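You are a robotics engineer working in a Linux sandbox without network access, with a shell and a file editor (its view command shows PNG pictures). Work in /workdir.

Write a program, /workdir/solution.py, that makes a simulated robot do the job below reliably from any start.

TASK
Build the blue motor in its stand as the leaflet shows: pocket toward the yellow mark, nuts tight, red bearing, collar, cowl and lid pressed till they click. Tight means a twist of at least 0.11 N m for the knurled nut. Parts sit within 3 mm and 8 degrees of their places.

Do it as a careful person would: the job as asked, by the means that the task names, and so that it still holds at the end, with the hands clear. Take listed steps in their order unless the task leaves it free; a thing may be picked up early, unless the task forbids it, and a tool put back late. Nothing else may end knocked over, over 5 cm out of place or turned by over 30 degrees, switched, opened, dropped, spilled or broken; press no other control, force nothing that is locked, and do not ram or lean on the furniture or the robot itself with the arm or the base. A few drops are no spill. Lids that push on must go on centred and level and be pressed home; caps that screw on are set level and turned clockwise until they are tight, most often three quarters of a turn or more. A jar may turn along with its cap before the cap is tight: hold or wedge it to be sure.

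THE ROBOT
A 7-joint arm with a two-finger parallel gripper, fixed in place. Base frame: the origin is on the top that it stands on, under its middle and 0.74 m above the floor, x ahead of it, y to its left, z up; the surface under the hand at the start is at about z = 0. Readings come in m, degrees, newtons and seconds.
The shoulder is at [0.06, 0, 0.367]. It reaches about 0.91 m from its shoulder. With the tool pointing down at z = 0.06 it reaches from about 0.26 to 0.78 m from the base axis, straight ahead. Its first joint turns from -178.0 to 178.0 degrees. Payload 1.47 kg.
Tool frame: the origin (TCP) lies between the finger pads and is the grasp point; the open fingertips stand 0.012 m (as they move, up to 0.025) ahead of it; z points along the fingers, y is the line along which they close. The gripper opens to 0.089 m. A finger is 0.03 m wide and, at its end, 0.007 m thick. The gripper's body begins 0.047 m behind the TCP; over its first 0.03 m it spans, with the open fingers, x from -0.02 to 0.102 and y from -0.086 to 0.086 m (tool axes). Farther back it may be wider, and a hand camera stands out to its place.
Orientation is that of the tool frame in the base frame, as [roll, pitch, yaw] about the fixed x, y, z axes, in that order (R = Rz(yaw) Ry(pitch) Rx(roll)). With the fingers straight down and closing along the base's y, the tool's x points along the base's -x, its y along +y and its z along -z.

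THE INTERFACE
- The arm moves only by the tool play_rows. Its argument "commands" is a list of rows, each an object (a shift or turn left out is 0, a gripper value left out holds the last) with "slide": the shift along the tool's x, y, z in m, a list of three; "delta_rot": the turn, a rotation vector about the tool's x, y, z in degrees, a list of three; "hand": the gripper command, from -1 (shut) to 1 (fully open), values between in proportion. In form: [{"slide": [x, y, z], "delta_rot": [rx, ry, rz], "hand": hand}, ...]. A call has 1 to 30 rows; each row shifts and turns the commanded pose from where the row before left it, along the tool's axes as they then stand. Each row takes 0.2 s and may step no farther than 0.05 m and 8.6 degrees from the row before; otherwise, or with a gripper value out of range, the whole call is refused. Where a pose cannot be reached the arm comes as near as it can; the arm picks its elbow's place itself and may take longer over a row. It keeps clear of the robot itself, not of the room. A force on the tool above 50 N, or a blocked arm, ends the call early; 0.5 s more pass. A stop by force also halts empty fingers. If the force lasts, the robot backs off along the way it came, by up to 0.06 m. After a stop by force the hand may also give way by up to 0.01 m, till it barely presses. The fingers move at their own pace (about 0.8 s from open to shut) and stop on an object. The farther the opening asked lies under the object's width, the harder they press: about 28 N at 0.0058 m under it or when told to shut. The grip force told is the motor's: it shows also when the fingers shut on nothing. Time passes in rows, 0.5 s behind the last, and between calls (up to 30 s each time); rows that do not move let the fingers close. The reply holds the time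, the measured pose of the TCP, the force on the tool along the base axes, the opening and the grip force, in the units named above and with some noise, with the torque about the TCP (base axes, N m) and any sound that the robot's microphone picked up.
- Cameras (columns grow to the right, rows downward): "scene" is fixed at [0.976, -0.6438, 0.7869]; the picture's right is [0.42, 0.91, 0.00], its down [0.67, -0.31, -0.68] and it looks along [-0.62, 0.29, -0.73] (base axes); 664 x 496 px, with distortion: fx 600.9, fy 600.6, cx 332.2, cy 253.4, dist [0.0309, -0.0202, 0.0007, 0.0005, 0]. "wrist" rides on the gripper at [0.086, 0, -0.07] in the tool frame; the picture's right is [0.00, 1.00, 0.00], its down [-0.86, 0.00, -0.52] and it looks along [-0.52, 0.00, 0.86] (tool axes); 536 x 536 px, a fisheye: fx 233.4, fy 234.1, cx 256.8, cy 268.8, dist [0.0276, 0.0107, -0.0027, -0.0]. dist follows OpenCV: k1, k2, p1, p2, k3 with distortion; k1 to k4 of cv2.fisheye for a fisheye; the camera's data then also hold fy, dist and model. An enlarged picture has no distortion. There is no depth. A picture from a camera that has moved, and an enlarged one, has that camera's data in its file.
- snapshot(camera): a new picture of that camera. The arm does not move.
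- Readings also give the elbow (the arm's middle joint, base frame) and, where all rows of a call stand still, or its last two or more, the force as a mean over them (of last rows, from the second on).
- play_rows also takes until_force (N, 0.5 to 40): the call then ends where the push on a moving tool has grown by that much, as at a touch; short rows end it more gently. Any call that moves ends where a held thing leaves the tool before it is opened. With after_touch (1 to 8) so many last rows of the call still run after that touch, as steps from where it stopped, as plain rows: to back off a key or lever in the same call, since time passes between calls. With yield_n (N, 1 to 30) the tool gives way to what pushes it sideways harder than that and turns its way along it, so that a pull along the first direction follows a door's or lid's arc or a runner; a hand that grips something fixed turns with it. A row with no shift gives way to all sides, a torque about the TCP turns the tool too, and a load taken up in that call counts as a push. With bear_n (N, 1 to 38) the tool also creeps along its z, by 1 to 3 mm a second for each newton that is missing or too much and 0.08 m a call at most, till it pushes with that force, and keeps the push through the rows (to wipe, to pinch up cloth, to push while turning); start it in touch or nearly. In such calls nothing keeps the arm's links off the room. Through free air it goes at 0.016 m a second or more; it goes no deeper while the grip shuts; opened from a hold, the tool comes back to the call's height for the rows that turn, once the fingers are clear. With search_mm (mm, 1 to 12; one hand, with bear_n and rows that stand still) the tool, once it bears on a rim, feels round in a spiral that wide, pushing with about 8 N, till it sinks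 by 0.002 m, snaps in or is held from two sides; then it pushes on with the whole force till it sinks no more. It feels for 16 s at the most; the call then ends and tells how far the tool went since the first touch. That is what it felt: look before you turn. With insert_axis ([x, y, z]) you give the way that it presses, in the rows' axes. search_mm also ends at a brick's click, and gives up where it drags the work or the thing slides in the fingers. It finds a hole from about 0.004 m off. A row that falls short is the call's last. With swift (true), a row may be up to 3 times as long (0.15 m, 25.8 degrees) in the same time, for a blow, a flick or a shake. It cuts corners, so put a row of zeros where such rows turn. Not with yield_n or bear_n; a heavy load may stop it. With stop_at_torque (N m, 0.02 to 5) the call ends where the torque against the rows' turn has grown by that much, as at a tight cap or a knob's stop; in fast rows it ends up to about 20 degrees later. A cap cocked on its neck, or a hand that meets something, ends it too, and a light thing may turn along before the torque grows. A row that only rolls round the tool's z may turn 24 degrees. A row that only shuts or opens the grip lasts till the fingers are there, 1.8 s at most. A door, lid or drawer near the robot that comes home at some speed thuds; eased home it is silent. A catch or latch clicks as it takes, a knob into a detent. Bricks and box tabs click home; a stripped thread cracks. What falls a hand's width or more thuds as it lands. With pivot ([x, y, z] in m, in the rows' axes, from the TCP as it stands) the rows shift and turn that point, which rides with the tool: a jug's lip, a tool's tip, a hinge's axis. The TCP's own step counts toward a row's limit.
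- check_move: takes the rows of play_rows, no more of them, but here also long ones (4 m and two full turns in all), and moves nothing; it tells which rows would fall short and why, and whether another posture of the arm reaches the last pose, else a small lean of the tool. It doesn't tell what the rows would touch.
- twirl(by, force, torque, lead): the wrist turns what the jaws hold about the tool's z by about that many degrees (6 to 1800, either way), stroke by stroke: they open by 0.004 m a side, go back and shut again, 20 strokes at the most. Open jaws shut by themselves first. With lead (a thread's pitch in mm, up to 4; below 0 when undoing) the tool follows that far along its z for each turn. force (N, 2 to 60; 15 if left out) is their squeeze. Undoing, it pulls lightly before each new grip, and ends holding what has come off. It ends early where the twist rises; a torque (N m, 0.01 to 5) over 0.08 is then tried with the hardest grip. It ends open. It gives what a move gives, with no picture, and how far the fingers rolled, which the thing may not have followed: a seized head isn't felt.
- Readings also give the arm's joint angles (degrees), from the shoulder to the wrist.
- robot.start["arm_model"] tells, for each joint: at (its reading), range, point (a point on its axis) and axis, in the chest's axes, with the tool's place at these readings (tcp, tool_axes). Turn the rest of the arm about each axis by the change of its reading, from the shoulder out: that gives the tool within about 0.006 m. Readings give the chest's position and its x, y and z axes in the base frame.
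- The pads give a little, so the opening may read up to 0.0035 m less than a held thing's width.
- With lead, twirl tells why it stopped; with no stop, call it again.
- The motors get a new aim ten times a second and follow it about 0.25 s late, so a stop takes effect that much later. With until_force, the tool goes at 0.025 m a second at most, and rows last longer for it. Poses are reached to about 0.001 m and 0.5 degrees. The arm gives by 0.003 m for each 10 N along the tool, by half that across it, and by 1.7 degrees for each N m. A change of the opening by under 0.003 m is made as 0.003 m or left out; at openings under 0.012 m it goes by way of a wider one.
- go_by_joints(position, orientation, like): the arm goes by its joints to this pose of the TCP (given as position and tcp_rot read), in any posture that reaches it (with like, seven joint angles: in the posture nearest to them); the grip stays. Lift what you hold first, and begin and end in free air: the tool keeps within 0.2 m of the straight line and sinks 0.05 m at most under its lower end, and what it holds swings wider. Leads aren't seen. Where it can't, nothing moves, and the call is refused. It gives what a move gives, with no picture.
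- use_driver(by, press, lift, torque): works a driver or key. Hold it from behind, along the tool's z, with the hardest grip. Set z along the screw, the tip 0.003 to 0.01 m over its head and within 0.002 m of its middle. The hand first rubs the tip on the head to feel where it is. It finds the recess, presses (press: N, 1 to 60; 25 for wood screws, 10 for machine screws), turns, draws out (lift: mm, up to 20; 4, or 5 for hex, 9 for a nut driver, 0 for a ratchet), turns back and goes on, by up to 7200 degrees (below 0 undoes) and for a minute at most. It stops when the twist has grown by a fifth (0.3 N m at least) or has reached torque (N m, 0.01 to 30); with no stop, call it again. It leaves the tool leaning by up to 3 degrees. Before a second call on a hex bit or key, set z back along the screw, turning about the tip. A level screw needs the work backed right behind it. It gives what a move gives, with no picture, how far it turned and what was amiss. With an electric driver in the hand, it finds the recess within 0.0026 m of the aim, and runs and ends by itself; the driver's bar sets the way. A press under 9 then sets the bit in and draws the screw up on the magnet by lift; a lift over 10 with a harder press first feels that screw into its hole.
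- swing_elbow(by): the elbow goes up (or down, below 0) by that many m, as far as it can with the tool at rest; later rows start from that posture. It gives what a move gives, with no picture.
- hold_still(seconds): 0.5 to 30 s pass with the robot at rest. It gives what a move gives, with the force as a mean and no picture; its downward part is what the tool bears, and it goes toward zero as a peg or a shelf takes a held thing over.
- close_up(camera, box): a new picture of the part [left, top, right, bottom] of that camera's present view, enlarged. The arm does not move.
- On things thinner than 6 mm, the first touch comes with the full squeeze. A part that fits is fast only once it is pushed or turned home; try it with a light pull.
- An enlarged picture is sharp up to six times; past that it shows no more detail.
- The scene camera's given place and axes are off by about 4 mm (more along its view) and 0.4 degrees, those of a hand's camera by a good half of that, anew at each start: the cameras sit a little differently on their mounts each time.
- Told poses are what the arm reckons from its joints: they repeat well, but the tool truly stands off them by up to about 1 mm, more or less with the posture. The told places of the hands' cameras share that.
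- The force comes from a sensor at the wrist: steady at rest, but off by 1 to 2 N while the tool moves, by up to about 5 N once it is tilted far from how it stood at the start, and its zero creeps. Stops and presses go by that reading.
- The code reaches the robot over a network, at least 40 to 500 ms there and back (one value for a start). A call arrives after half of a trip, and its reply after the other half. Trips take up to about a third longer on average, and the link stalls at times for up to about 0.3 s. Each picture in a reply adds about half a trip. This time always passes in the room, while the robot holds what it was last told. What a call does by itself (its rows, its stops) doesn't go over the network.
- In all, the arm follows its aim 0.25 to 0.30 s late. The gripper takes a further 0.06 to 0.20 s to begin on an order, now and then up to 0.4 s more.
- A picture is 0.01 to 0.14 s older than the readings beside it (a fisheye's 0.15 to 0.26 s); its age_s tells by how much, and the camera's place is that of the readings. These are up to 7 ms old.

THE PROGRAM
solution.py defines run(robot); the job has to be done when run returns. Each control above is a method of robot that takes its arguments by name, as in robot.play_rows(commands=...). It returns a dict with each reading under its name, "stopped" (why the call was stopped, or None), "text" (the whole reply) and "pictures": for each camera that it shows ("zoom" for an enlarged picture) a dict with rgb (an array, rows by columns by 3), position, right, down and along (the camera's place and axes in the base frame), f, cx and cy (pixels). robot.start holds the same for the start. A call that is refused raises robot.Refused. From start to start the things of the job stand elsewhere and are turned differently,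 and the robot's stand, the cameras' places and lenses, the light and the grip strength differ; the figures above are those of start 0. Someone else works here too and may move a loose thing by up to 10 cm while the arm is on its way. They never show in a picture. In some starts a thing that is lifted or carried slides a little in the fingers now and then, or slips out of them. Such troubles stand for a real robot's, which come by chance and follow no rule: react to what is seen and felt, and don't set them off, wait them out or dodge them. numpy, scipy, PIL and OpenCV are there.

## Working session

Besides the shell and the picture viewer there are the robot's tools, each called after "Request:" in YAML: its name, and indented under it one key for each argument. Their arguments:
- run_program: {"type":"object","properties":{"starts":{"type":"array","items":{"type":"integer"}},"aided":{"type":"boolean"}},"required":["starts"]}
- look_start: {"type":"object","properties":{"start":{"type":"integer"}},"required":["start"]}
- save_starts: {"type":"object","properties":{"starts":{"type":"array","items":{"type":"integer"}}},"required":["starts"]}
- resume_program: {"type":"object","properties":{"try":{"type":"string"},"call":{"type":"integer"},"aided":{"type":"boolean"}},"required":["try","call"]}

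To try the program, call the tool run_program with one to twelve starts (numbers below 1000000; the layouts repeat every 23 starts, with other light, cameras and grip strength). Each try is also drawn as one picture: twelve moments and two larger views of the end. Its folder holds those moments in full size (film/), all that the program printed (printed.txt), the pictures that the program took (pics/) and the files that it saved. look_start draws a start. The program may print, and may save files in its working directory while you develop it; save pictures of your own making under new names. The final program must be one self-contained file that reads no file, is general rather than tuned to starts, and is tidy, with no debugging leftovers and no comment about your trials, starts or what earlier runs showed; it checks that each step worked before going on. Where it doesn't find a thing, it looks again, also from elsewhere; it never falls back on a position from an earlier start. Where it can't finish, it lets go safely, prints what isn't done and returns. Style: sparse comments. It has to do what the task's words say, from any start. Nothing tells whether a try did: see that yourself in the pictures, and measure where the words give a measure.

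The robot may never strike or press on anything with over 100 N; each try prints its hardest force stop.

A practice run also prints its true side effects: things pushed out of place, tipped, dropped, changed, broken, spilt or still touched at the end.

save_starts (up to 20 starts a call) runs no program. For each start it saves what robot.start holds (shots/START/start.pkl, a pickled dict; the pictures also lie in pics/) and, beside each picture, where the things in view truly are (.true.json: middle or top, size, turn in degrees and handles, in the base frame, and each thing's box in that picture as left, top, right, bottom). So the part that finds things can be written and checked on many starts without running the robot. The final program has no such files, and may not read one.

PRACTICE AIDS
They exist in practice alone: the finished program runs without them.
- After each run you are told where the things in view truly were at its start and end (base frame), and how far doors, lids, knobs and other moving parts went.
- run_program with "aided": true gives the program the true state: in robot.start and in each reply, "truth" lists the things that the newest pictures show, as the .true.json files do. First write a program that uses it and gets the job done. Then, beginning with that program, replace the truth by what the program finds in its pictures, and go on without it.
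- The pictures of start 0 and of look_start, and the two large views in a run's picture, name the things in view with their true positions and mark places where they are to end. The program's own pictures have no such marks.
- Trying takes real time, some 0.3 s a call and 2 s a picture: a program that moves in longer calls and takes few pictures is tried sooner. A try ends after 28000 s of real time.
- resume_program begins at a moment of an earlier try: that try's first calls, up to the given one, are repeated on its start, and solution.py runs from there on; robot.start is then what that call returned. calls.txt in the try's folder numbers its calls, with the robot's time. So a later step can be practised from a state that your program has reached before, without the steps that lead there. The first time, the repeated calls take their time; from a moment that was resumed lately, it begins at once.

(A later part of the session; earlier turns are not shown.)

```bash
cd /workdir && cat src/g_grasp.py src/h_find.py
```

```text
TRAVEL = 0.19
MAX_ROLL = 125
LEAFLET_SLOPE, LEAFLET_HALF = 1.54, 0.212


@cache
def hand_points(width, opening):
    """Points of the hand in the tool frame, with the room that the fingers sweep as they shut."""
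    tip, inner, outer = tip_reach(width) / MM, width / 2 / MM, opening / 2 / MM
    boxes = [(-15.5, 15.5, inner, outer + 7, tip - 12, tip, 3.5), (-15.5, 15.5, inner, outer + 7, tip - 42, tip - 12, 7),
             (-8, 8, outer, outer + 13, tip - 40, tip - 9, 6), (-15, 15, outer, outer + 19, tip - 55, tip - 38, 8),
             (-10, 10, outer, outer + 33, -45, -30, 8), (-10, 10, 0, min(outer + 54, 89), -85, -42, 10),
             (-24, 34, 0, 54, -70, -45, 8), (-39, 39, 0, 54, -140, -70, 18), (-60, -33, 0, 19, -122, -83, 10),
             (34, 76, 0, 25, -80, -57, 12), (74, 114, 0, 18, -104, -66, 10)]
    half = np.vstack([np.stack(np.meshgrid(*(np.linspace(a, b, int((b - a) / step) + 2) for a, b in zip(box[::2], box[1::2]))),
                               -1).reshape(-1, 3) for *box, step in boxes])
    return np.vstack([half, half * [1, -1, 1]]) * MM


def wrist(pose):
    """The end of the tool's axis and the sixth joint, which sits beside it on the shoulder's side."""
    z = pose.axes[:, 2]
    end = pose.p - 0.247 * z
    out = toward(azimuth(pose.p)) if apart(end, SHOULDER) < 0.4 else end - SHOULDER
    out = out - (out @ z) * z
    return end, end - 0.076 * out / np.linalg.norm(out)


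def reachable(pose):
    joint = wrist(pose)[1]
    return abs(pose.roll) <= MAX_ROLL and np.linalg.norm(joint - SHOULDER) < 0.637 and apart(joint, SHOULDER) > 0.14 \
        and (joint - SHOULDER) @ toward(azimuth(pose.p)) > 0.1


def solid_distance(solids, points):
    reach = np.hypot(solids[:, 3], solids[:, 4]) + solids[:, 5] + 0.08
    low, high = solids[:, :2] - reach[:, None], solids[:, :2] + reach[:, None]
    s = solids[((high > points[:, :2].min(0)) & (low < points[:, :2].max(0))).all(1)]
    dx, dy = points[:, None, 0] - s[:, 0], points[:, None, 1] - s[:, 1]
    cos, sin = np.cos(np.radians(s[:, 2])), np.sin(np.radians(s[:, 2]))
    aside = np.hypot(np.maximum(np.abs(dx * cos + dy * sin) - s[:, 3], 0), np.maximum(np.abs(dy * cos - dx * sin) - s[:, 4], 0))
    return np.hypot(np.maximum(aside - s[:, 5], 0), np.maximum(points[:, None, 2] - s[:, 6], 0)).min(1, initial=0.08)


@dataclass
class Room:
    """What stands on the bench: upright solids, and the leaflet, which rises behind its foot."""
    solids: np.ndarray
    leaflet: np.ndarray
    leaflet_yaw: float

    def plus(self, parts):
        return Room(np.vstack([self.solids, *(part.solids for part in parts)]), self.leaflet, self.leaflet_yaw)

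    def distance(self, points):
        x, y, z = ((points - self.leaflet) @ turn("z", self.leaflet_yaw)).T
        leaflet = np.maximum((z - LEAFLET_SLOPE * y) / np.hypot(1, LEAFLET_SLOPE), np.abs(x) - LEAFLET_HALF - 0.005)
        return np.minimum(solid_distance(self.solids, points), leaflet)

    def ground(self, p):
        """The place under p on the bench top or the stand's plate."""
        return at_height(p, PLATE if self.distance(at_height(p, MM)[None])[0] <= 0 else 0.0)

    def clearance(self, pose, width, opening, load=np.zeros((0, 3))):
        hand = np.vstack([hand_points(width, opening), load]) @ pose.axes.T + pose.p
        if hand[:, 2].min() < 0:
            return 0.0
        end, joint = wrist(pose)
        links = np.vstack([np.linspace(pose.p - 0.16 * pose.axes[:, 2], end, 5), np.linspace(joint, 0.6 * joint + 0.4 * SHOULDER, 8)])
        links = links[links[:, 2] < 0.22]
        return min(self.distance(hand).min(), self.distance(links).min() - 0.055 if len(links) else 1.0)


@dataclass
class Grasp:
    pose: Pose
    width: float
    opening: float
    cost: float


def grasp_pose(p, width, tips, heading, tilt, offset):
    """The pose that has the axis at p cross the pads offset from their middle, 4 mm behind their ends."""
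    axes = Pose(p, heading, tilt).axes
    tip = tip_reach(width)
    crossing = axes @ [offset, 0, tip - 4 * MM]
    lowest = min((axes @ [x, 0, tip])[2] for x in (-15.5 * MM, 15.5 * MM))
    return Pose(at_height(p - crossing, p[2] + tips - lowest), heading, tilt)


def grasp_choices(part, plain):
    """Costs and figures of the ways to grip a part. A plain grasp is upright and centred, fit for assembly."""
    kind, az = part.kind, azimuth(part.p)
    if kind.period and (plain or kind is not STATOR):
        headings = [part.yaw + kind.across + k * kind.period for k in range(int(360 / kind.period))]
    else:
        headings = [az + k for k in range(-120, 121, 10)]
    holds = [(0, kind.tips, heading, kind.width) for heading in headings]
    leans = [(0, 0.0)]
    if not plain:
        low = kind.height < 0.02
        if kind is SHIELD:
            holds += [(abs(skew) / 4, kind.tips, heading + skew, kind.width + abs(skew) * 0.75 * MM)
                      for heading in headings for skew in (-20, -10, 10, 20)]
        elif low:
            holds = [(cost, tips, heading, kind.width) for cost, tips in ((0, MM), (2, kind.height - 5 * MM)) for heading in headings]
        if low and kind.width < 0.035:
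            leans += [(0, offset * MM) for offset in (-12, -9, -5, 5, 9, 12)]
        leans += [(tilt, -np.sign(tilt) * min(abs(tilt) / 2, 11 if low else 5) * MM)
                  for tilt in (-30, -22, -15, -8, 10, 20, 30, 38, 45, 52, 60)]
    return sorted((cost + abs(wrap(heading - az)) / 60 + abs(tilt) / 10 + abs(offset) / 0.004 + (gap < 0.01),
                   tips, heading, tilt, offset, min(span + gap, JAW_SPAN))
                  for cost, tips, heading, span in holds for tilt, offset in leans for gap in (0.013, 0.007)
                  if not (tilt and cost == 2))


def plan_grasp(part, room, plain, suits=lambda heading: True, margin=1.5 * MM):
    """The cheapest grasp, or None. Tight room costs more, and so does a grasp like one that has missed."""
    best, width = Grasp(None, 0, 0, np.inf), part.kind.width
    for cost, tips, heading, tilt, offset, opening in grasp_choices(part, plain):
        if cost > best.cost:
            break
        pose = grasp_pose(part.p, width, tips, heading, tilt, offset)
        if suits(heading) and reachable(pose) and reachable(pose.shifted(0.16 * UP)):
            clearance = room.clearance(pose, width, opening)
            cost += max(0.0, 8 * MM - clearance) / MM
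            cost += sum(price for miss, price in part.misses if abs(wrap(miss.heading - heading)) < 15 and abs(miss.tilt - tilt) < 5)
            if clearance >= margin and cost < min(best.cost, 50):
                best = Grasp(pose, width, opening, cost)
    return best if best.pose else None
# What each part looks like from above: colour, height, inner and outer radius (mm), and whether the colour is there.
LOOKS = {
    DRIVE: [("white", 12, 16, 25, 1), ("white", 9, 28, 31, 1), ("white", 4, 0, 6, 0), ("white", 9, 48, 54, 0)],
    RED_BEARING: [("red", 8, 7.8, 10, 1), ("red", 8, 0, 5, 0), ("red", 8, 12.5, 16, 0)],
    STATOR: [("orange", 44, 20, 24, 1), ("blue", 50, 28.5, 31, 1), ("orange", 44, 0, 12, 0)],
    ROTOR: [("white", 78, 5, 14, 1), ("white", 78, 17, 21, 0), ("bench", 50, 0, 15, 0)],
    SPACER: [("brass", 7, 5, 6.8, 1), ("brass", 7, 0, 2.5, 0), ("brass", 7, 3, 3.8, 0), ("brass", 7, 9, 12, 0)],
    GREEN_BEARING: [("green", 7, 6.8, 8.1, 1), ("green", 7, 0, 4, 0), ("green", 7, 10, 14, 0), ("white", 7, 9.4, 10.4, 1)],
    SHIELD: [("white", 13, 7, 31, 1), ("white", 17, 0, 4, 0), ("white", 17, 5.5, 7, 1), ("white", 11, 48, 54, 0)],
    NUT: [("brass", 14, 4.5, 6.8, 1), ("brass", 14, 3.3, 4.2, 1), ("brass", 14, 0, 2, 0), ("brass", 14, 9, 12, 0)],
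    FAN: [("white", 8, 5, 15, 1), ("white", 2, 17, 21, 1), ("white", 12, 0, 2.5, 0), ("white", 2, 26, 30, 0)],
    COLLAR: [("orange", 8, 4.2, 6.8, 1), ("brass", 8, 0, 2, 0), ("orange", 8, 10, 13, 0)],
    COWL: [("blue", 36, 0, 6, 1), ("blue", 36, 24.5, 27, 1), ("blue", 4, 25, 28, 1), ("blue", 20, 42, 48, 0)],
    CAPACITOR: [("brass", 44, 0, 2.5, 1), ("brass", 44, 3, 9.5, 1), ("yellow", 41, 9, 10.5, 1), ("bench", 4, 8, 12, 0),
                ("yellow", 24, 30, 36, 0)],
    LID: [("grey", 18, 0, 12.5, 1), ("grey", 18, 18, 22, 0)],
    REST: [("wood", 48, 10, 28, 1), ("bench", 8, 0, 38, 0), ("wood", 8, 60, 68, 0)],
}


def ramp(x, low, high):
    return np.clip((x - low) / (high - low), 0, 1)


def colours(rgb):
    """How much each pixel is of each colour. Glare bleaches brass and shifts orange toward yellow."""
    hue, saturation, value = np.moveaxis(cv2.cvtColor(rgb, cv2.COLOR_RGB2HSV), -1, 0)

    def tint(middle, spread):
        return ramp(np.abs(wrap(hue - middle)), spread + 5, spread)

    reddish = ramp(hue + 20 * np.minimum(saturation, 0.65), 53, 50) * tint(30, 16)
    bench = tint(144, 35) * ramp(saturation, 0.06, 0.11) * ramp(saturation, 0.42, 0.34)
    yellow = tint(52, 18) * ramp(value, 130, 160) * (1 - 0.7 * reddish)
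    white = ramp(saturation, 0.22, 0.14) * ramp(value, 135, 160) * (1 - bench)
    return {"red": tint(0, 12) * ramp(saturation, 0.15, 0.3),
            "orange": reddish * ramp(saturation, 0.2, 0.3) * ramp(value, 70, 110),
            "brass": np.maximum(yellow, white),
            "yellow": yellow * ramp(saturation, 0.1, 0.2),
            "wood": tint(33, 10) * ramp(saturation, 0.2, 0.3) * ramp(value, 70, 100),
            "green": tint(142, 14) * ramp(saturation, 0.2, 0.3) * ramp(value, 125, 150),
            "blue": tint(214, 12) * ramp(saturation, 0.22, 0.34),
            "grey": ramp(saturation, 0.12, 0.07) * ramp(value, 175, 155) * ramp(value, 45, 60),
            "white": white, "bench": bench}


def likeness(view, grid, kinds):
    """For each kind, how well its look fits at each cell of the grid."""
    shares = colours(view.rgb)
    pixels = cache(lambda z: np.clip(view.project(grid.points(z * MM)), -9, 1e4).astype(np.float32))
    plan = cache(lambda colour, z: cv2.remap(shares[colour].astype(np.float32), pixels(z), None, cv2.INTER_LINEAR))
    scores = {}
    for kind in kinds:
        scores[kind] = view.holds(pixels(LOOKS[kind][0][1]), 8).astype(np.float32)
        for colour, z, inner, outer, there in LOOKS[kind]:
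            share = grid.ring_mean(plan(colour, z), inner * MM, outer * MM)
            scores[kind] *= share if there else 1 - share
    return scores


def sight(view, kind, p):
    """The part of this kind that fits best near p; sure is the quality of the fit."""
    turns = np.arange(0, 360 if kind is STATOR else 90, 3)
    rough = best_place(view, Part(kind, p), 0.003 + 0.1 * (kind.radius + kind.height), 1.5 * MM, turns[::3])
    return fit_place([view], best_place(view, rough, 1.5 * MM, 0.75 * MM, turns - turns[-1] / 2))


def in_line(view, part, room):
    """Whether the line of sight to a part meets something in the room, before or behind it."""
    ray = part.p + LOOKS[part.kind][0][1] * MM * UP - view.origin
    line = view.origin + ray * (part.p[2] + np.arange(1, 150, 2)[:, None] * MM - view.origin[2]) / ray[2]
    return room.distance(line).min() <= 0


def spot_parts(view, grid, kinds, fixed, built):
    """The parts that stand in this view. A weak match in line with a better one, or with the motor, doesn't count."""
    found = []
    for kind, score in likeness(view, grid, kinds).items():
        for like, xy in grid.peaks(score, 0.12, max(0.012, 0.7 * kind.radius), 10 if kind is NUT else 4):
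            if fixed.distance(fixed.ground(xy)[None] + MM * UP)[0] > 0:
                found.append(sight(view, kind, fixed.ground(xy)))
                found[-1].sure *= np.sqrt(like)
    kept = []
    for part in sorted(found, key=lambda part: -part.sure):
        room = fixed.plus(built + kept)
        foot = part.p + MM * UP + circle(0.3 * part.kind.width / MM, 0, ANY, count=8)[:, :3]
        if part.sure > 0.3 and room.distance(foot).min() > 0 and (part.sure > 0.5 or not in_line(view, part, room)):
            kept.append(part)
    return kept


def find_leaflet(view, stand, yaw):
    """The middle of the leaflet's foot, its turn, and how much of the foot shows."""
    def foot(yaw):
        grid = Grid(middle, 0.32, 0.07, 2 * MM, yaw)
        shares = colours(view.plan(grid, 0.0))
        step = np.roll(shares["white"], -1, 0) * np.roll(shares["bench"], 2, 0) * np.roll(shares["bench"], 5, 0)
        score = cv2.blur(np.float32(step), (round(2 * LEAFLET_HALF / grid.cell), 1), borderType=cv2.BORDER_CONSTANT)
        return *grid.peaks(score, -1, 0.1, 1)[0], yaw

    middle = stand + 0.23 * toward(yaw + 90)
    share, xy, yaw = max((foot(a) for a in yaw + np.arange(-14, 14.1, 0.5)), key=lambda fit: fit[0])
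    return at_height(xy, 0), yaw, share
```

```bash
cd /workdir && cat src/i_bench.py
```

```text
CARRY = 0.025
TALL = (DRIVE, STATOR, ROTOR, COWL, CAPACITOR)


@dataclass
class Held:
    """A part in the hand: its foot in the tool frame, and its turn against the hand's heading."""
    kind: Kind
    foot: np.ndarray
    yaw: float
    grasp: Grasp


class Bench:
    """Knows what stands where, and picks up and sets down loose parts."""

    def __init__(self, robot):
        self.arm = Arm(robot)
        self.eye = Eye(self.arm)
        self.loose, self.built = [], []
        self.held = None

    def wanted(self, kind):
        return (4 if kind is NUT else 1) - sum(part.kind is kind for part in self.built) - bool(self.held and self.held.kind is kind)

    def known(self, kind):
        """The surest sightings of a kind, as many as are still wanted."""
        return sorted((part for part in self.loose if part.kind is kind and part.sure), key=lambda part: -part.trust)[:self.wanted(kind)]

    def standing(self):
        return [part for part in self.loose if part in self.known(part.kind) or part.sure > 0.55 and self.wanted(part.kind)]

    def room(self, *without):
        return self.fixed.plus(part for part in self.standing() + self.built if part not in without)

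    def go(self, *poses, **options):
        if not self.arm.move(*poses, **options):
            raise Blocked(f"the arm was stopped: {self.arm.stopped}")
        self.arm.settle()

    def way_over(self, goal):
        return self.arm.pose.at(max(TRAVEL, self.arm.p[2])), goal.at(max(TRAVEL, goal.p[2]))

    def travel(self, goal):
        """Up, across and down to goal, with an empty hand."""
        self.go(*self.way_over(goal))
        self.arm.raise_elbow()
        if goal.p[2] < TRAVEL:
            self.go(goal)

    def carry(self, goal):
        """Takes the held part to goal, no higher than what stands in the way asks for."""
        arm, held, room = self.arm, self.held, self.room()
        disc = Grid([0, 0], 0.07, 0.07, 0.005).points(0).reshape(-1, 3)
        load = held.foot + disc[np.linalg.norm(disc, axis=1) <= held.kind.radius] @ arm.axes
        heights = arm.p[2] - self.foot[2] + np.arange(CARRY, 0.17, 0.01)
        way = [arm.pose, *arm.pose.way_to(goal.at(arm.p[2]), 0.015)]
        z = [next((z for z in heights if room.clearance(pose.at(z), arm.opening, arm.opening, load) > 0.014), heights[-1])
             for pose in way] + [goal.p[2]]
        z = np.minimum(np.maximum.accumulate(z), np.maximum.accumulate(z[::-1])[::-1])
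        steps = [pose.at(max(z[k:k + 2])) for k in range(len(way) - 1) for pose in way[k:k + 2]]
        self.go(*steps, goal, step=0.017)

    def align(self, goal):
        """Takes out what a long move has left over."""
        for _ in range(3):
            if np.linalg.norm(self.arm.p - goal.p) > 0.6 * MM or abs(wrap(self.arm.pose.heading - goal.heading)) > 0.6:
                self.go(goal)

    def find_stand(self):
        arm, eye = self.arm, self.eye
        grid = Grid([0.45, 0], 0.5, 0.75, 2 * MM)
        found = [c for picture in arm.robot.start["pictures"].values()
                 for c in stand_candidates(View(picture, colour_gain(picture["rgb"])), grid)]
        guesses = [xy for _, xy in sorted(found, key=lambda c: -c[0]) if 0.25 < apart(xy, SHOULDER) < 0.7]
        for guess in guesses + [SHOULDER + 0.42 * toward(a) for a in (0, -35, 35)]:
            az = azimuth(guess)
            top = eye.above(at_height(SHOULDER + max(apart(guess, SHOULDER), 0.38) * toward(az), 0), az, 0.36)
            arm.move(arm.pose.at(0.4))
            arm.go_by_joints(top.at(0.4))
            self.go(top)
            arm.rest()
            eye.gain = colour_gain(eye.wide().picture["rgb"])
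            view = eye.look(at_height(guess, 0.04)[None], 0.19)
            for _, xy in stand_candidates(view, Grid(guess, 0.15, 0.15, MM)):
                yaw, share = mark_yaw(view, at_height(xy, 0))
                if share > 0.25 and self.measure_stand(at_height(xy, 0), yaw):
                    return
        raise Trouble("the stand was not found")

    def measure_stand(self, middle, yaw):
        arm, eye, az = self.arm, self.eye, azimuth(middle)
        shots = []
        for roll, over in ((-100, True), (-100, False), (0, False), (0, True), (100, True), (100, False)):
            self.go(eye.above(middle, az + roll, 0.175) if over else Pose(at_height(middle, 0.175), az + roll))
            arm.raise_elbow()
            arm.rest()
            shots.append((eye.look(at_height(middle, 0.02)[None], 0.088), arm.axes, eye.off_hand()))
        stand, mount, bias = calibrate(shots, Part(STAND, middle, yaw))
        if stand.sure > 0.5:
            self.stand, self.yaw, eye.mount, eye.bias = stand.p, stand.yaw, mount, bias
        return stand.sure > 0.5

    def sweep(self, middle, half_x, half_y, roll=0):
        az = azimuth(middle)
        self.travel(Pose(at_height(SHOULDER + np.clip(apart(middle, SHOULDER) - 0.04, 0.33, 0.64) * toward(az), 0.33), az + roll))
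        self.arm.rest()
        return self.eye.sweep(middle, half_x, half_y, self.yaw), Grid(middle, half_x + 0.04, half_y + 0.03, MM, self.yaw)

    def survey(self):
        sweeps = [self.sweep(self.stand + x * toward(self.yaw), 0.16, 0.235) for x in (-0.26, 0.02, 0.3)]
        self.top = stitched([sweeps[k][0] for k in (0, 2, 1)], Grid(self.stand, 0.5, 0.32, MM, self.yaw))
        leaflet, yaw, share = find_leaflet(self.top, self.stand, self.yaw)
        if share < 0.4:
            raise Trouble("the leaflet was not found")
        self.fixed = Room(np.vstack([ROBOT_SOLIDS, Part(STAND, self.stand, self.yaw).solids]), leaflet, yaw)
        for sweep in sweeps:
            self.chart(*sweep)
        for kind in LOOKS:
            self.search(kind, self.wanted(kind))

    def spot(self, view, grid, kinds=LOOKS):
        return spot_parts(view, grid, [kind for kind in kinds if self.wanted(kind)], self.fixed, self.built)

    def chart(self, view, grid, kinds=LOOKS):
        """Enters what a view shows; of two sightings in one place the surer one stays."""
        for part in self.spot(view, grid, kinds):
            rivals = [old for old in self.loose if apart(old.p, part.p) < 0.4 * (old.kind.width + part.kind.width) + 0.002]
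            same = [old for old in rivals if old.kind is part.kind and apart(old.p, part.p) < 0.004]
            if same:
                same[0].sure = max(same[0].sure, part.sure)
            elif all(old.sure < part.sure for old in rivals):
                surer = self.fixed.plus(self.built + [old for old in self.standing() if old.sure > part.sure])
                part.doubts += part.kind in TALL and in_line(view, part, surer)
                self.loose = [old for old in self.loose if old not in rivals] + [part]

    def search(self, kind, count=1, near=None):
        """Looks over the bench, from ever new places, till that many of a kind are known."""
        spots = [(self.stand + turn("z", self.yaw) @ [x, y, 0], roll)
                 for xs, y, roll in (((-0.26, 0.02, 0.3), 0.1, 0), ((-0.26, 0.02, 0.3), -0.12, 0), ((-0.38, -0.12, 0.16, 0.4), 0.0, 70))
                 for x in xs]
        if near is not None:
            spots = [(near, 0), *sorted(spots, key=lambda spot: apart(spot[0], near) + spot[1])]
        for middle, roll in spots:
            if sum(part.trust > 0.3 for part in self.known(kind)) < count:
                self.chart(*self.sweep(middle, 0.14, 0.14, roll))

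    def viewpoint(self, p):
        az, r = azimuth(p), apart(p, SHOULDER)
        if r > 0.33:
            return Pose(at_height(SHOULDER + np.clip(r - 0.085, 0.3, 0.68) * toward(az), TRAVEL), az)
        aside = -60 if toward(az + 90) @ toward(self.yaw + 90) > 0 else 60
        return Pose(at_height(SHOULDER + 0.29 * toward(az), TRAVEL), az + aside)

    def look_at(self, part, spare):
        self.arm.rest()
        return self.eye.look(part.edges, spare)

    def measure(self, part):
        """Looks at a part and its neighbours from above and corrects its place; one that is not there is struck off."""
        self.travel(self.viewpoint(part.p))
        view = self.look_at(part, 0.015)
        seen = sight(view, part.kind, part.p)
        if seen.sure > 0.4:
            part.p, part.yaw = seen.p, seen.yaw
        else:
            part.sure, part.doubts = 0.0, part.doubts + 1
        self.chart(self.eye.look(part.p[None], 0.085), Grid(part.p, 0.11, 0.11, MM))
        self.chart(self.eye.wide(), Grid((part.p + self.stand) / 2, *(np.abs(part.p - self.stand)[:2] / 2 + 0.15), 2 * MM), TALL)
        return view if seen.sure > 0.4 and part in self.loose else None

    def lift(self, part, grasp, first_view):
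        """Grips a part; False if it has moved, is out of reach or was missed."""
        arm, kind = self.arm, part.kind
        over = grasp.pose.shifted((kind.height - kind.tips + 0.03) * UP)
        if not arm.can_reach(*self.way_over(over), grasp.pose):
            part.misses.append((grasp.pose, np.inf))
            return False
        part.misses.append((grasp.pose, 2))
        self.travel(over)
        arm.grip(grasp.opening)
        view = self.look_at(part, 0.008)
        if fit_place([view], part).sure < 0.25:
            part.doubts += 1
            return False
        seen = fit_place([first_view, view], part)
        spin = seen.yaw - part.yaw
        pose = Pose(seen.p + turn("z", spin) @ (grasp.pose.p - part.p), grasp.pose.heading + spin, grasp.pose.tilt)
        part.p, part.yaw = seen.p, seen.yaw
        self.align(pose.at(over.p[2]))
        if not arm.move(pose, step=0.003, until_force=8):
            if arm.p[2] > pose.p[2] + 1.5 * MM:
                return False
            self.go(arm.pose.shifted(MM * UP))
        arm.grip(0)
        arm.rest()
        if abs(arm.opening - grasp.width) > 0.0045:
            part.doubts += 1
            arm.grip(grasp.opening)
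            return False
        yaw = part.yaw - arm.pose.heading
        squared = wrap(yaw, 90) if kind is SHIELD else 0.0
        self.held = Held(kind, (part.p - arm.p) @ arm.axes * [1, 0, 1], yaw - squared, grasp)
        arm.holding = arm.opening
        self.loose.remove(part)
        return True

    def holding_at(self, foot, heading):
        """The pose that brings the held part's foot to this place."""
        tilt = self.held.grasp.pose.tilt
        return Pose(foot - Pose(foot, heading, tilt).axes @ self.held.foot, heading, tilt)

    @property
    def foot(self):
        return self.arm.p + self.arm.axes @ self.held.foot

    def let_go(self, gap=0.008):
        arm, held = self.arm, self.held
        part = Part(held.kind, self.foot, arm.pose.heading + held.yaw)
        self.held, arm.holding = None, 0.0
        arm.grip(held.grasp.width + gap)
        self.go(arm.pose.shifted((held.kind.height - held.kind.tips + 0.012) * UP), step=0.01)
        return part

    def is_bare(self, part):
        return colours(self.top.sample(self.top.project(part.footprint)[None]))["white"].mean() < 0.03

    def free_spots(self, part, grasp):
        """Bare places near a part where this grasp can set it down and a plain one can take it up later."""
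        kind = part.kind
        room = self.room(part).plus([Part(MOTOR, self.stand, self.yaw)])
        spots = Grid(self.stand, 0.33, 0.18, 0.015, self.yaw).points(0).reshape(-1, 3)
        radius = np.linalg.norm(spots[:, :2] - SHOULDER[:2], axis=1)
        gap = np.minimum(room.distance(spots + MM * UP) - min(kind.radius, 0.04), 0.035)
        good = (radius > 0.27) & (radius < 0.66) & (gap > 0.006) & (np.linalg.norm(spots - self.stand, axis=1) > 0.11)
        spots, cost = spots[good], (np.linalg.norm(spots - part.p, axis=1) - 15 * gap)[good]
        for spare, twists in ((0.014, (0,)), (0.01, (-30, 30, -60, 60, -90, 90)), (0.005, (0, -45, 45, -90, 90))):
            for spot, twist in product(spots[np.argsort(cost)], twists):
                spin = azimuth(spot) - azimuth(part.p) + twist
                pose = Pose(spot + turn("z", spin) @ (grasp.pose.p - part.p), grasp.pose.heading + spin, grasp.pose.tilt)
                there = Part(kind, spot, part.yaw + spin)
                if reachable(pose) and room.distance(there.footprint).min() > spare and self.is_bare(there) \
                        and self.room(part).clearance(pose, grasp.width, grasp.opening) > spare / 2 \
                        and plan_grasp(there, room, True, self.suits(there), spare / 2):
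                    yield spot, pose.heading

    def suits(self, part):
        """The stator has to be held so that the last joint can turn its pocket to the mark."""
        return lambda heading: part.kind is not STATOR or abs(wrap(self.yaw + heading - part.yaw - azimuth(self.stand))) < MAX_ROLL

    def set_down(self):
        """Puts the held part on a free spot."""
        arm, held = self.arm, self.held
        part = Part(held.kind, self.foot, arm.pose.heading + held.yaw)
        for spot, heading in self.free_spots(part, replace(held.grasp, pose=arm.pose)):
            over = self.holding_at(spot + 0.012 * UP, heading)
            if arm.can_reach(arm.pose.shifted(0.03 * UP), over):
                self.carry(over)
                arm.move(over.shifted(-0.013 * UP), step=0.0012, until_force=3)
                self.loose.append(self.let_go())
                self.loose[-1].p[2] = 0
                return
        raise Trouble(f"there is no room to set the {held.kind.name} down")

    def fetch(self, part, view=None):
        """Brings a part to a free spot."""
        view = view or self.measure(part)
        grasp = view and plan_grasp(part, self.room(part), False)
        if grasp and next(self.free_spots(part, grasp), None) and self.lift(part, grasp, view):
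            self.set_down()

    def easiest_to_move(self, part, extra=()):
        """A part that no plain grasp can take, or a neighbour that hems it in."""
        def cost(other):
            grasp = plan_grasp(other, self.room(other), False)
            if grasp is None or other is part:
                return grasp.cost if grasp else np.inf
            room = self.room(part, other).plus(extra)
            return grasp.cost + (2 if plan_grasp(part, room, True, self.suits(part), 0.003) else
                                 15 if plan_grasp(part, room, False) else 30 + 100 * apart(part.p, other.p))

        own = cost(part)
        near = [other for other in self.standing() if other.kind is not REST and apart(other.p, part.p) < 0.16]
        return part if own < 4 else min(near, key=cost)

    def take(self, kind):
        last = None
        for _ in range(14):
            self.search(kind, near=last)
            if not self.known(kind):
                raise Trouble(f"the {kind.name} was not found")
            part = min(self.known(kind), key=lambda part: (len(part.misses), apart(part.p, self.stand)))
            last, view = part.p, self.measure(part)
            if view is None:
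                continue
            grasp = plan_grasp(part, self.room(part), True, self.suits(part))
            if grasp is None:
                other = self.easiest_to_move(part)
                self.fetch(other, view if other is part else None)
            elif self.lift(part, grasp, view):
                return
        raise Trouble(f"the {kind.name} could not be picked up")

    def hemmed_in(self):
        """Parts that the grown motor would keep the hand from taking at their turn."""
        motor = self.fixed.plus([Part(MOTOR, self.stand, self.yaw)])
        for k, kind in enumerate(KINDS[1:], 1):
            for part in self.known(kind):
                room = motor.plus(other for other in self.standing() if other is not part and other.kind not in KINDS[:k])
                if not (plan_grasp(part, room, True, self.suits(part), 0.003) if apart(part.p, self.stand) < 0.16
                        else plan_grasp(part, motor, False, margin=0.005)):
                    yield part

    def clear_stand(self):
        for _ in range(10):
            part = min(self.hemmed_in(), key=lambda part: len(part.misses), default=None)
            if part is None:
                return
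            self.fetch(self.easiest_to_move(part, [Part(MOTOR, self.stand, self.yaw)]))

    def start_over(self, trouble):
        """After a slip or a stop: frees the hand and looks for what has fallen."""
        arm = self.arm
        if isinstance(trouble, Slipped):
            lost = self.foot
            self.held, arm.holding = None, 0.0
            self.go(arm.pose.at(max(arm.p[2] + 0.02, TRAVEL)))
            self.chart(*self.sweep(at_height(lost, 0), 0.14, 0.14))
        elif trouble and self.held:
            self.set_down()

    def withdraw(self):
        """Puts down what the hand still holds and takes the hand clear."""
        with suppress(Trouble):
            if self.held:
                self.set_down()
        self.arm.holding = 0.0
        if self.held:
            self.arm.move(self.arm.pose.shifted(-self.foot[2] * UP), step=0.003, until_force=3)
            self.let_go()
        self.go(self.arm.pose.at(0.3))
```

```bash
cd /workdir && cat src/j_job.py trace.py lg.sh ed.py
```

```text
@dataclass
class Seat:
    """Heights (mm) of a part's foot where it meets its place and where it comes to rest, and the push that gets it there.

    The fingertips can go no lower than floor. A part that clicks is then pressed, with the fingers gap apart, till they stand at the height home.
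    """
    entry: float
    rest: float
    push: float = 5
    presses: tuple = ()
    home: float = 0.0
    gap: float = 0.0
    floor: float = 0.0


FIRM = (15, 20, 25, 30, 34, 38)
SEATS = {DRIVE: Seat(49, 40, 8), RED_BEARING: Seat(52, 44, 5, FIRM, 52.3, floor=53), STATOR: Seat(53, 49, 8),
         ROTOR: Seat(54, 10, 8), SPACER: Seat(138, 90, floor=93.6), GREEN_BEARING: Seat(138, 97), SHIELD: Seat(124, 96, 8),
         NUT: Seat(119, 111.7, 4), FAN: Seat(138, 114.7), COLLAR: Seat(138, 127, 5, FIRM, 135.1, 0.0085),
         COWL: Seat(130, 107, 5, FIRM, 142.8), CAPACITOR: Seat(80, 53), LID: Seat(97, 83, 5, (8, 11, 14, 17, 20), 101.1)}
NUT_TOP, NUT_PITCH, NUT_TORQUE = 0.1212, 0.8, 0.15


class Job(Bench):
    def __init__(self, robot):
        super().__init__(robot)
        self.done = []

    def build(self):
        self.persist(self.find_stand)
        self.frame = Part(DRIVE, self.stand, self.yaw)
        self.persist(self.survey)
        self.persist(self.clear_stand)
        for kind in KINDS:
            for _ in range(self.wanted(kind) + 2):
                if self.wanted(kind):
                    self.persist(self.put_in, kind)
                    self.persist(self.finish, self.built[-1])
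            if self.wanted(kind):
                raise Trouble(f"the {kind.name} does not stay in its place")
            self.done.append(kind)

    def persist(self, step, *args):
        trouble = None
        for _ in range(7):
            try:
                self.start_over(trouble)
                return step(*args)
            except (Slipped, Blocked) as new:
                trouble = new
        raise trouble

    def place_of(self, kind):
        if kind is NUT:
            x, y = corners(ROD * MM)[(0, 2, 1, 3)[sum(part.kind is NUT for part in self.built)]]
            p = self.frame.p + turn("z", self.frame.yaw) @ [x, y, 0]
        elif kind in (CAPACITOR, LID):
            p = self.pocket
        else:
            p = self.shaft if kind in (SPACER, GREEN_BEARING, FAN, COLLAR) else self.frame.p
        return at_height(p, SEATS[kind].rest * MM)

    def square_heading(self, offset=0.0):
        az = azimuth(self.stand)
        return az + wrap(self.frame.yaw - offset - az, 90)

    def heading_for(self, kind):
        if kind in (CAPACITOR, LID):
            outward = wrap(self.yaw - 90 - azimuth(self.stand))
            return azimuth(self.stand) + (outward if abs(outward) < 110 else wrap(outward, 180))
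        if kind is STATOR:
            return self.yaw - self.held.yaw
        return self.square_heading(self.held.yaw if kind.period else 0.0)

    def put_in(self, kind):
        """Gets a part into its place, where it may also have dropped from the fingers."""
        try:
            heading = self.bring(kind)
            self.insert(self.place_of(kind), heading, SEATS[kind])
        except Slipped:
            if self.held.kind is not kind or apart(self.foot, self.place_of(kind)) > 0.006:
                raise
            self.held, self.arm.holding = None, 0.0
        self.built.append(Part(kind, self.place_of(kind), self.frame.yaw))

    def finish(self, part):
        """Lets go of a part in its place, makes it fast and checks it. One that is not there counts as loose again."""
        kind = part.kind
        if kind is NUT:
            self.screw_down(part)
            return
        if self.held:
            self.let_go()
        if SEATS[kind].presses:
            self.press(part)
        seen = self.inspect(part)
        if seen is None:
            self.built.remove(part)
        elif kind is STATOR:
            self.straighten(seen)

    def bring(self, kind):
        """Holds a part over its place. One that has slid in the fingers is put down and gripped anew."""
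        for regrips_left in (2, 1, 0):
            self.take(kind)
            self.arm.clicked, heading = False, self.heading_for(kind)
            self.carry(self.holding_at(at_height(self.place_of(kind), self.hover()), heading))
            self.arm.raise_elbow()
            off, quality = self.in_hand()
            if quality > 0.3 and abs(off[0]) < 2.5 * MM:
                self.held.foot[1] = np.clip(off[1], -1.8 * MM, 1.8 * MM)
                break
            if regrips_left:
                self.set_down()
        return heading

    def hover(self):
        return max([0.05] + [part.p[2] + part.kind.height for part in self.built]) + 0.015

    def in_hand(self):
        """How far off its place in the tool frame the camera sees the held part, and how well."""
        arm, held = self.arm, self.held
        arm.rest()
        part = Part(held.kind, self.foot, arm.pose.heading + held.yaw)
        view = self.eye.look(part.edges, 0.008)
        seen = fit_place([view], best_place(view, part, 6 * MM, 0.75 * MM))
        return (seen.p - part.p) @ arm.axes, seen.sure

    def insert(self, place, heading, seat):
        """Lowers the held part into its place, feeling for it where it stops short."""
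        arm, kind = self.arm, self.held.kind
        lowest = max(seat.rest * MM, seat.floor * MM - kind.tips)
        for _ in range(3):
            self.align(self.holding_at(at_height(place, self.foot[2]), heading))
            over = self.holding_at(at_height(place, (seat.entry + 3) * MM), heading)
            if arm.move(over, step=0.005, until_force=8):
                self.align(over)
            arm.bear(seat.push, 2 + (self.foot[2] - lowest) / 0.014, yield_n=3)
            if self.foot[2] > lowest + 0.003:
                arm.bear(8, 1, search_mm=3)
                arm.bear(seat.push, 1 + max(0.0, self.foot[2] - lowest) / 0.014, yield_n=3)
            if self.foot[2] < lowest + 0.003:
                return
            self.go(arm.pose.at(over.p[2] + 0.005), step=0.005)
        raise Blocked(f"the {kind.name} does not go into its place")

    def touch(self, place, heading, height, gap=0.0):
        """Sets the fingertips down lightly on what stands at this place."""
        arm = self.arm
        over = Pose(at_height(place, height + 0.007 + tip_reach(gap)), heading)
        self.go(arm.pose.at(max(TRAVEL, arm.p[2])))
        arm.grip(gap)
        self.travel(over.shifted(0.015 * UP))
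        self.align(over.shifted(0.015 * UP))
        if arm.move(over, step=0.004, until_force=4):
            self.align(over)
        arm.bear(4, 2.4, yield_n=3)

    def press(self, part):
        arm, seat = self.arm, SEATS[part.kind]
        for _ in range(3):
            self.touch(part.p, self.heading_for(part.kind), seat.home * MM + 0.002, seat.gap)
            for force in seat.presses:
                if not arm.clicked and arm.tips[2] / MM > seat.home - 3:
                    arm.bear(force, 2.4, yield_n=8)
            height = arm.tips[2] / MM - seat.home
            self.go(arm.pose.shifted(0.01 * UP), step=0.005)
            if height < (2.5 if arm.clicked else 0.3):
                return
            arm.clicked, part = False, self.inspect(part) or part
        raise Trouble(f"the {part.kind.name} does not click home")

    def straighten(self, stator):
        """Twists the stator in its seat till its pocket faces the mark."""
        for _ in range(3):
            askew = wrap(stator.yaw - self.yaw)
            if abs(askew) < 2:
                return
            pose = grasp_pose(stator.p, STATOR.width, STATOR.tips, self.square_heading() + askew, 0, 0)
            self.travel(pose.at(TRAVEL))
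            self.arm.grip(STATOR.width + 0.01)
            self.go(pose, step=0.005, until_force=10)
            self.arm.grip(0)
            self.go(Pose(self.arm.p, pose.heading - askew))
            self.arm.grip(STATOR.width + 0.01)
            stator = self.inspect(stator) or stator
        if abs(wrap(stator.yaw - self.yaw)) > 6:
            raise Trouble("the pocket does not face the mark")

    def screw_down(self, nut):
        """Twirls a nut till it stops twice at the torque, and feels that it has come all the way down."""
        arm = self.arm
        self.held, arm.holding = None, 0.0
        for _ in range(3):
            arm.grip(NUT.width + 0.009)
            if apart(arm.p, nut.p) > 0.005:
                self.travel(Pose(at_height(nut.p, TRAVEL), self.square_heading()))
            stops = 0
            for tips in (117.5, 116, *[115.2] * 5):
                if stops < 2:
                    arm.grip(NUT.width + 0.009)
                    pose = Pose(at_height(nut.p, tips * MM + tip_reach(NUT.width)), arm.pose.heading)
                    arm.move(pose, step=0.004, until_force=8)
                    self.align(pose.at(arm.p[2]))
                    stop = arm.twirl(by=1800, lead=NUT_PITCH, torque=NUT_TORQUE, force=15)["stopped"] or ""
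                    twist = re.search(r"([\d.]+) N m", stop)
                    stops = stops + 1 if "rose to the torque" in stop or twist and float(twist[1]) > 0.125 else 0
            arm.grip(NUT.width + 0.009)
            self.go(arm.pose.shifted(0.015 * UP), step=0.005)
            self.go(arm.pose.at(TRAVEL))
            arm.unwind()
            self.touch(nut.p, self.square_heading(), NUT_TOP)
            height = arm.tips[2] - NUT_TOP
            self.go(arm.pose.shifted(0.01 * UP), step=0.005)
            if height < -0.0015:
                self.built.remove(nut)
            if height < -0.0015 or height < 0.0012 and stops == 2:
                return
        raise Trouble("a nut is not tight")

    def locate(self, kind, place, back):
        """Where a part sits near this place, and the view of it from above."""
        part = Part(kind, place, self.yaw if kind is STATOR else self.frame.yaw)
        heading = self.heading_for(kind) if kind in (CAPACITOR, LID) else self.square_heading()
        self.travel(self.eye.above(place - back * toward(heading), heading, TRAVEL))
        view = self.look_at(part, 0.008)
        return fit_place([view], best_place(view, part, 4 * MM, 0.75 * MM, range(-12, 13, 3))), view

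    def inspect(self, fitted):
        """The part as it sits in its place, or None. The next ones' places are taken from it."""
        kind = fitted.kind
        for back in (0.0, 0.02, -0.015):
            part, view = self.locate(kind, fitted.p, back)
            if part.sure > 0.3:
                break
        else:
            return None
        if kind in (DRIVE, SHIELD):
            self.frame = part
        elif kind is RED_BEARING:
            self.frame.p = part.p
        elif kind is STATOR:
            self.pocket = part.p - POCKET * MM * toward(part.yaw + 90)
        elif kind is CAPACITOR:
            self.pocket = part.p
        if kind in (ROTOR, SPACER, SHIELD, FAN):
            tip = fit_place([view], best_place(view, Part(SHAFT_TIP, at_height(part.p, 0)), 2 * MM, 0.25 * MM))
            self.shaft = tip.p if tip.sure > 0.6 else part.p
        return part


def run(robot):
    job = Job(robot)
    try:
        job.build()
    except (Trouble, robot.Refused) as trouble:
        print(f"Stopped: {trouble}. Not done:", ", ".join(kind.name for kind in KINDS if kind not in job.done))
    with suppress(Trouble, robot.Refused):
        job.withdraw()


# ---- development tracing (not part of the final program)
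import pickle,time,traceback
np.set_printoptions(precision=1,suppress=True,linewidth=200)
TR={'drive end shield':DRIVE,'blue motor stator':STATOR,'cage rotor':ROTOR,'bearing spacer':SPACER,'green sealed bearing':GREEN_BEARING,'fan end shield':SHIELD,'cooling fan':FAN,'little yellow capacitor':CAPACITOR,'red sealed bearing':RED_BEARING,'knurled nut':NUT,'fan collar':COLLAR,'blue fan cowl':COWL,'pocket lid':LID}
LOG=open('log.txt','w',buffering=1)
def log(*a): print(f'[{PX.n}]',*a,file=LOG)
class Proxy:
    def __init__(s,r): s.r=r; s.n=0; s.start=r.start; s.Refused=r.Refused; s.last=r.start; s.truth=[]
    def __getattr__(s,k):
        f=getattr(s.r,k)
        def g(**a):
            s.n+=1; s.last=r=f(**a)
            if r.get('truth') and k in('close_up','snapshot'): s.truth=r['truth']
            if k in('twirl',) or (r.get('stopped') or 'heard' in r['text'] or 'short' in r['text'] or 'out of reach' in r['text']): log('   *',k,{x:y for x,y in a.items() if x!='commands'},extra(r))
            return r
        return g
def extra(r):
    return ' | '.join(l for l in r['text'].split('\n') if not l.startswith(('time','position','tcp_rot','ft_force','moment','grip_','joint','elbow','chest','truth')))[:300]
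def rel(p): return (np.array(p)-JOB.stand)@turn('z',JOB.yaw)*1000 if hasattr(JOB,'stand') else np.array(p)*1000
def tru(kind,p):
    T=[t for t in PX.truth if TR.get(t['name']) is kind]
    if not T: return ''
    t=min(T,key=lambda t:apart(t['centre'],p)); return f"TRUE {rel(t['centre'])} z{t['foot_top_z']} tilt{t['tilt']} yaw{t['yaw']}"
def hook(cls,name,after):
    f=getattr(cls,name)
    def g(s,*a,**k):
        r=f(s,*a,**k); after(s,r,*a,**k); return r
    setattr(cls,name,g)
def where(): return ('foot',rel(JOB.foot)) if JOB.held else ('tips',rel(JOB.arm.tips))
hook(Bench,'survey',lambda s,r:log('survey',s.stand*1000,'%.1f'%s.yaw,'mount',s.eye.mount.ravel()*1000,s.eye.bias.ravel()*1000,'gain',s.eye.gain.round(2).tolist(),' '.join('%s:%.2f'%(p.kind.name[:5],p.sure) for p in s.loose)) or pickle.dump((s.stand,s.yaw,(s.eye.mount,s.eye.bias),s.eye.gain,s.fixed.leaflet,s.fixed.leaflet_yaw),open('cal.pkl','wb')))
hook(Bench,'sweep',lambda s,r,m,*a:log('sweep',rel(m)))
hook(Bench,'measure',lambda s,r,p:log('measure' if r else 'measure MISS',p.kind.name,rel(p.p),'%.2f'%p.sure,tru(p.kind,p.p),'extra:',[(x.kind.name[:5],round(float(x.sure),2),rel(x.p).round()[:2].tolist()) for x in s.loose if x.sure and s.wanted(x.kind) and x not in s.known(x.kind)]))
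hook(Bench,'lift',lambda s,r,p,g,v:log('lift' if r else 'lift FAIL',p.kind.name,rel(p.p),'cost %.1f tilt %d'%(g.cost,g.pose.tilt),'roll %.0f w %.1f'%(g.pose.roll,s.arm.opening*1000),s.held and s.held.foot*1000,'' if r else str(p.misses[-1][1])+tru(p.kind,p.p)))
hook(Bench,'set_down',lambda s,r,*a:log('set_down',rel(s.loose[-1].p)))
hook(Arm,'bear',lambda s,r,f,t,**k:log('  bear',f,*k,*where(),'w %.1f'%(s.opening*1000),r.get('mean force','')))
hook(Arm,'twirl',lambda s,r,**k:log('  screw',rel(s.tips),r.get('fingers rolled'),r['stopped']))
hook(Job,'in_hand',lambda s,r:log('  in hand',s.held.kind.name[:5],'d',r[0]*1000,'q %.2f'%r[1],rel(s.foot),'w %.1f'%(s.arm.opening*1000),tru(s.held.kind,s.foot)))
hook(Job,'locate',lambda s,r,k,p,b:log('  locate',k.name,rel(r[0].p),'yaw %.1f q %.2f'%(wrap(r[0].yaw-s.yaw),r[0].sure),tru(k,p)))
hook(Job,'finish',lambda s,r,k:log('DONE' if k in s.built else 'NOT THERE',k.kind.name,'t %.0f'%s.arm.reply['time'],'shaft',rel(s.shaft) if hasattr(s,'shaft') else ''))
_so=Bench.start_over
def so(s,t):
    if t is None: return
    k=s.held and s.held.kind; p=s.held and s.foot
    log('TROUBLE',repr(t),k and k.name,s.held and rel(p)); print('!',type(t).__name__,k and k.name,s.held and rel(p)); _so(s,t); log('after',k and tru(k,p))
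Bench.start_over=so
_init=Job.__init__
def init(s,robot):
    global JOB
    JOB=s; _init(s,robot)
Job.__init__=init
_run=run
def run(robot):
    global PX
    PX=Proxy(robot); t=time.time(); c=time.process_time()
    try: _run(PX)
    except Exception: traceback.print_exc(file=LOG); print(traceback.format_exc()[-400:])
    print('built',len(JOB.built),'calls',PX.n,'real %.0f cpu %.0f'%(time.time()-t,time.process_time()-c))
#!/bin/bash
# lg.sh run start [pattern]
grep -E "${3:-.}" runs/$(printf %03d $1)_start$2/log.txt | grep -v "swing_elbow\|twirl\|changed by as much" | sed 's/; the commanded.*//; s/ extra: \[\]//; s/  */ /g' | cut -c1-${W:-170}
def sub(f,a,b):
    f='/workdir/'+f if '.' in f else [x for x in __import__('glob').glob(f'/workdir/src/{f}_*.py')][0]
    s=open(f).read(); assert s.count(a)==1,(f,a,s.count(a)); open(f,'w').write(s.replace(a,b))
def between(f,a,b,new):
    f='/workdir/'+f if '.' in f else [x for x in __import__('glob').glob(f'/workdir/src/{f}_*.py')][0]
    s=open(f).read(); assert s.count(a)==1,(f,a,s.count(a)); i=s.index(a); j=s.index(b,i) if b else len(s); open(f,'w').write(s[:i]+new+s[j:])
```

```bash
cd /workdir && ./lg.sh 27 4 | head -40; ls runs | tail -30; ls runs/027_start4 | head; ./lg.sh 27 56 | grep -n -i "shield\|stator\|capac" | head -30
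```

```text
[34] sweep [-260. -0. 0.]
[43] sweep [20. 0. 0.]
[52] sweep [300. 0. 0.]
[52] survey [372.5 336.3 0. ] 45.0 mount [ 0.7 1.8 4.7 -3.8 2.2 -0.2] knurl:0.98 knurl:0.91 green:0.83 drive:0.94 stato:0.73 red b:1.00 knurl:0.98 rotor:0.98 capac:0.97 c
[57] measure drive end shield [ -69.7 -141. 0. ] 0.96 TRUE [ -70.6 -140.6 40. ] z[0.0, 0.079] tilt0 yaw160.0
[67] lift drive end shield [ -69.7 -141.1 0. ] cost 0.0 tilt 0 roll -2 w 79.6 [ 0.1 0. 73.1] 
[68] * play_rows {} stopped in row 9: the held thing left the tool
[68] TROUBLE Slipped('a part slipped out of the fingers') drive end shield [ -45.9 -107.3 25.3]
[76] sweep [ -45.9 -107.3 0. ]
[76] after TRUE [ -95.3 -129.9 267. ] z[0.223, 0.311] tilt6 yaw164.0
[84] sweep [-260. 100. 0.]
[91] sweep [ 20. 100. 0.]
[98] sweep [300. 100. 0.]
[105] sweep [-260. -120. 0.]
[112] sweep [ 20. -120. 0.]
[119] sweep [ 300. -120. 0.]
[126] sweep [-380. 0. 0.]
[133] sweep [-120. 0. 0.]
[140] sweep [160. 0. 0.]
[147] sweep [400. -0. 0.]
024_start6
024_start7
024_start8
025_start4
026_start0
027_start13
027_start14
027_start2
027_start22
027_start3
027_start4
027_start47
027_start55
027_start56
027_start58
027_start61
027_start74
028_start56
029_start56
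030_start19
030_start25
030_start26
030_start31
030_start35
030_start55
030_start56
034_start14
035_start14
036_start14
037_start14
cal.pkl
calls.txt
film
film.png
log.txt
pics
printed.txt
solution.py
11:[93] measure drive end shield [ -4.3 -126.5 0. ] 0.96 TRUE [ -5.1 -124.7 40. ] z[0.0, 0.079] tilt0 yaw150.0
12:[102] lift drive end shield [ -4.4 -126.6 0. ] cost 0.2 tilt 0 roll -10 w 79.6 [-0.7 0. 73.4] 
15:[112] locate drive end shield [ 0.4 -0.1 40. ] yaw 0.0 q 1.00 TRUE [-0.7 1.2 80. ] z[0.04, 0.119] tilt0 yaw135.0
16:[112] DONE drive end shield t 176 shaft 
28:[158] measure stator [-115. -157.1 0. ] 0.88 TRUE [-127.5 -167.6 25. ] z[0.0, 0.05] tilt0 yaw-87.0
29:[170] lift stator [-115. -157.1 0. ] cost 0.2 tilt 0 roll -11 w 62.0 [-0.4 -0. 54.9] 
32:[186] locate stator [ 0.3 -0.7 49. ] yaw 0.3 q 0.87 TRUE [ -0.7 -15.8 74. ] z[0.049, 0.099] tilt0 yaw-45.0
33:[186] DONE stator t 287 shaft 
52:[275] measure fan end shield [388.4 66.9 0. ] 0.99 TRUE [387.7 67.7 9. ] z[0.0, 0.017] tilt0 yaw62.0
53:[284] lift fan end shield [388.3 66.8 0. ] cost 6.0 tilt 30 roll 14 w 64.0 [-16. -0. 23.3] 
55:[294] measure fan end shield [240.4 -46.7 0. ] 1.00 TRUE [239. -45.2 9. ] z[0.0, 0.017] tilt0 yaw53.0
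56:[306] lift fan end shield [240.4 -46.6 0. ] cost 0.2 tilt 0 roll 14 w 64.0 [-0.2 -0. 23.7] 
64:[330] locate fan end shield [ 0.7 -1.5 96. ] yaw 0.2 q 0.91 TRUE [ -0.7 -0.2 105. ] z[0.096, 0.113] tilt0 yaw45.0
65:[330] DONE fan end shield t 541 shaft [ 0.6 -0.8 0. ]
140:[673] measure capacitor [120.1 -26.1 0. ] 1.00 TRUE [118.8 -25.2 22. ] z[0.0, 0.044] tilt0 yaw146.0
141:[682] lift capacitor [120.1 -26.1 0. ] cost 0.0 tilt 0 roll 0 w 21.6 [ 0.1 0. 57.7] 
142:[685] in hand capac d [ 1.6 -0.1 -0. ] q 0.78 [ 0.1 -49.9 158.7] w 21.6 cam [ 0.5 1.2 -0.2] TRUE [ -0.7 -49.7 180. ] z[0.158, 0.203] tilt0 yaw61.0
147:[697] locate capacitor [ -4.8 -48.6 53. ] yaw 0.2 q 1.00 TRUE [ -5.7 -47.6 75. ] z[0.053, 0.097] tilt0 yaw60.0
148:[697] DONE capacitor t 1702 shaft [ 0.5 -0.3 0. ]
```

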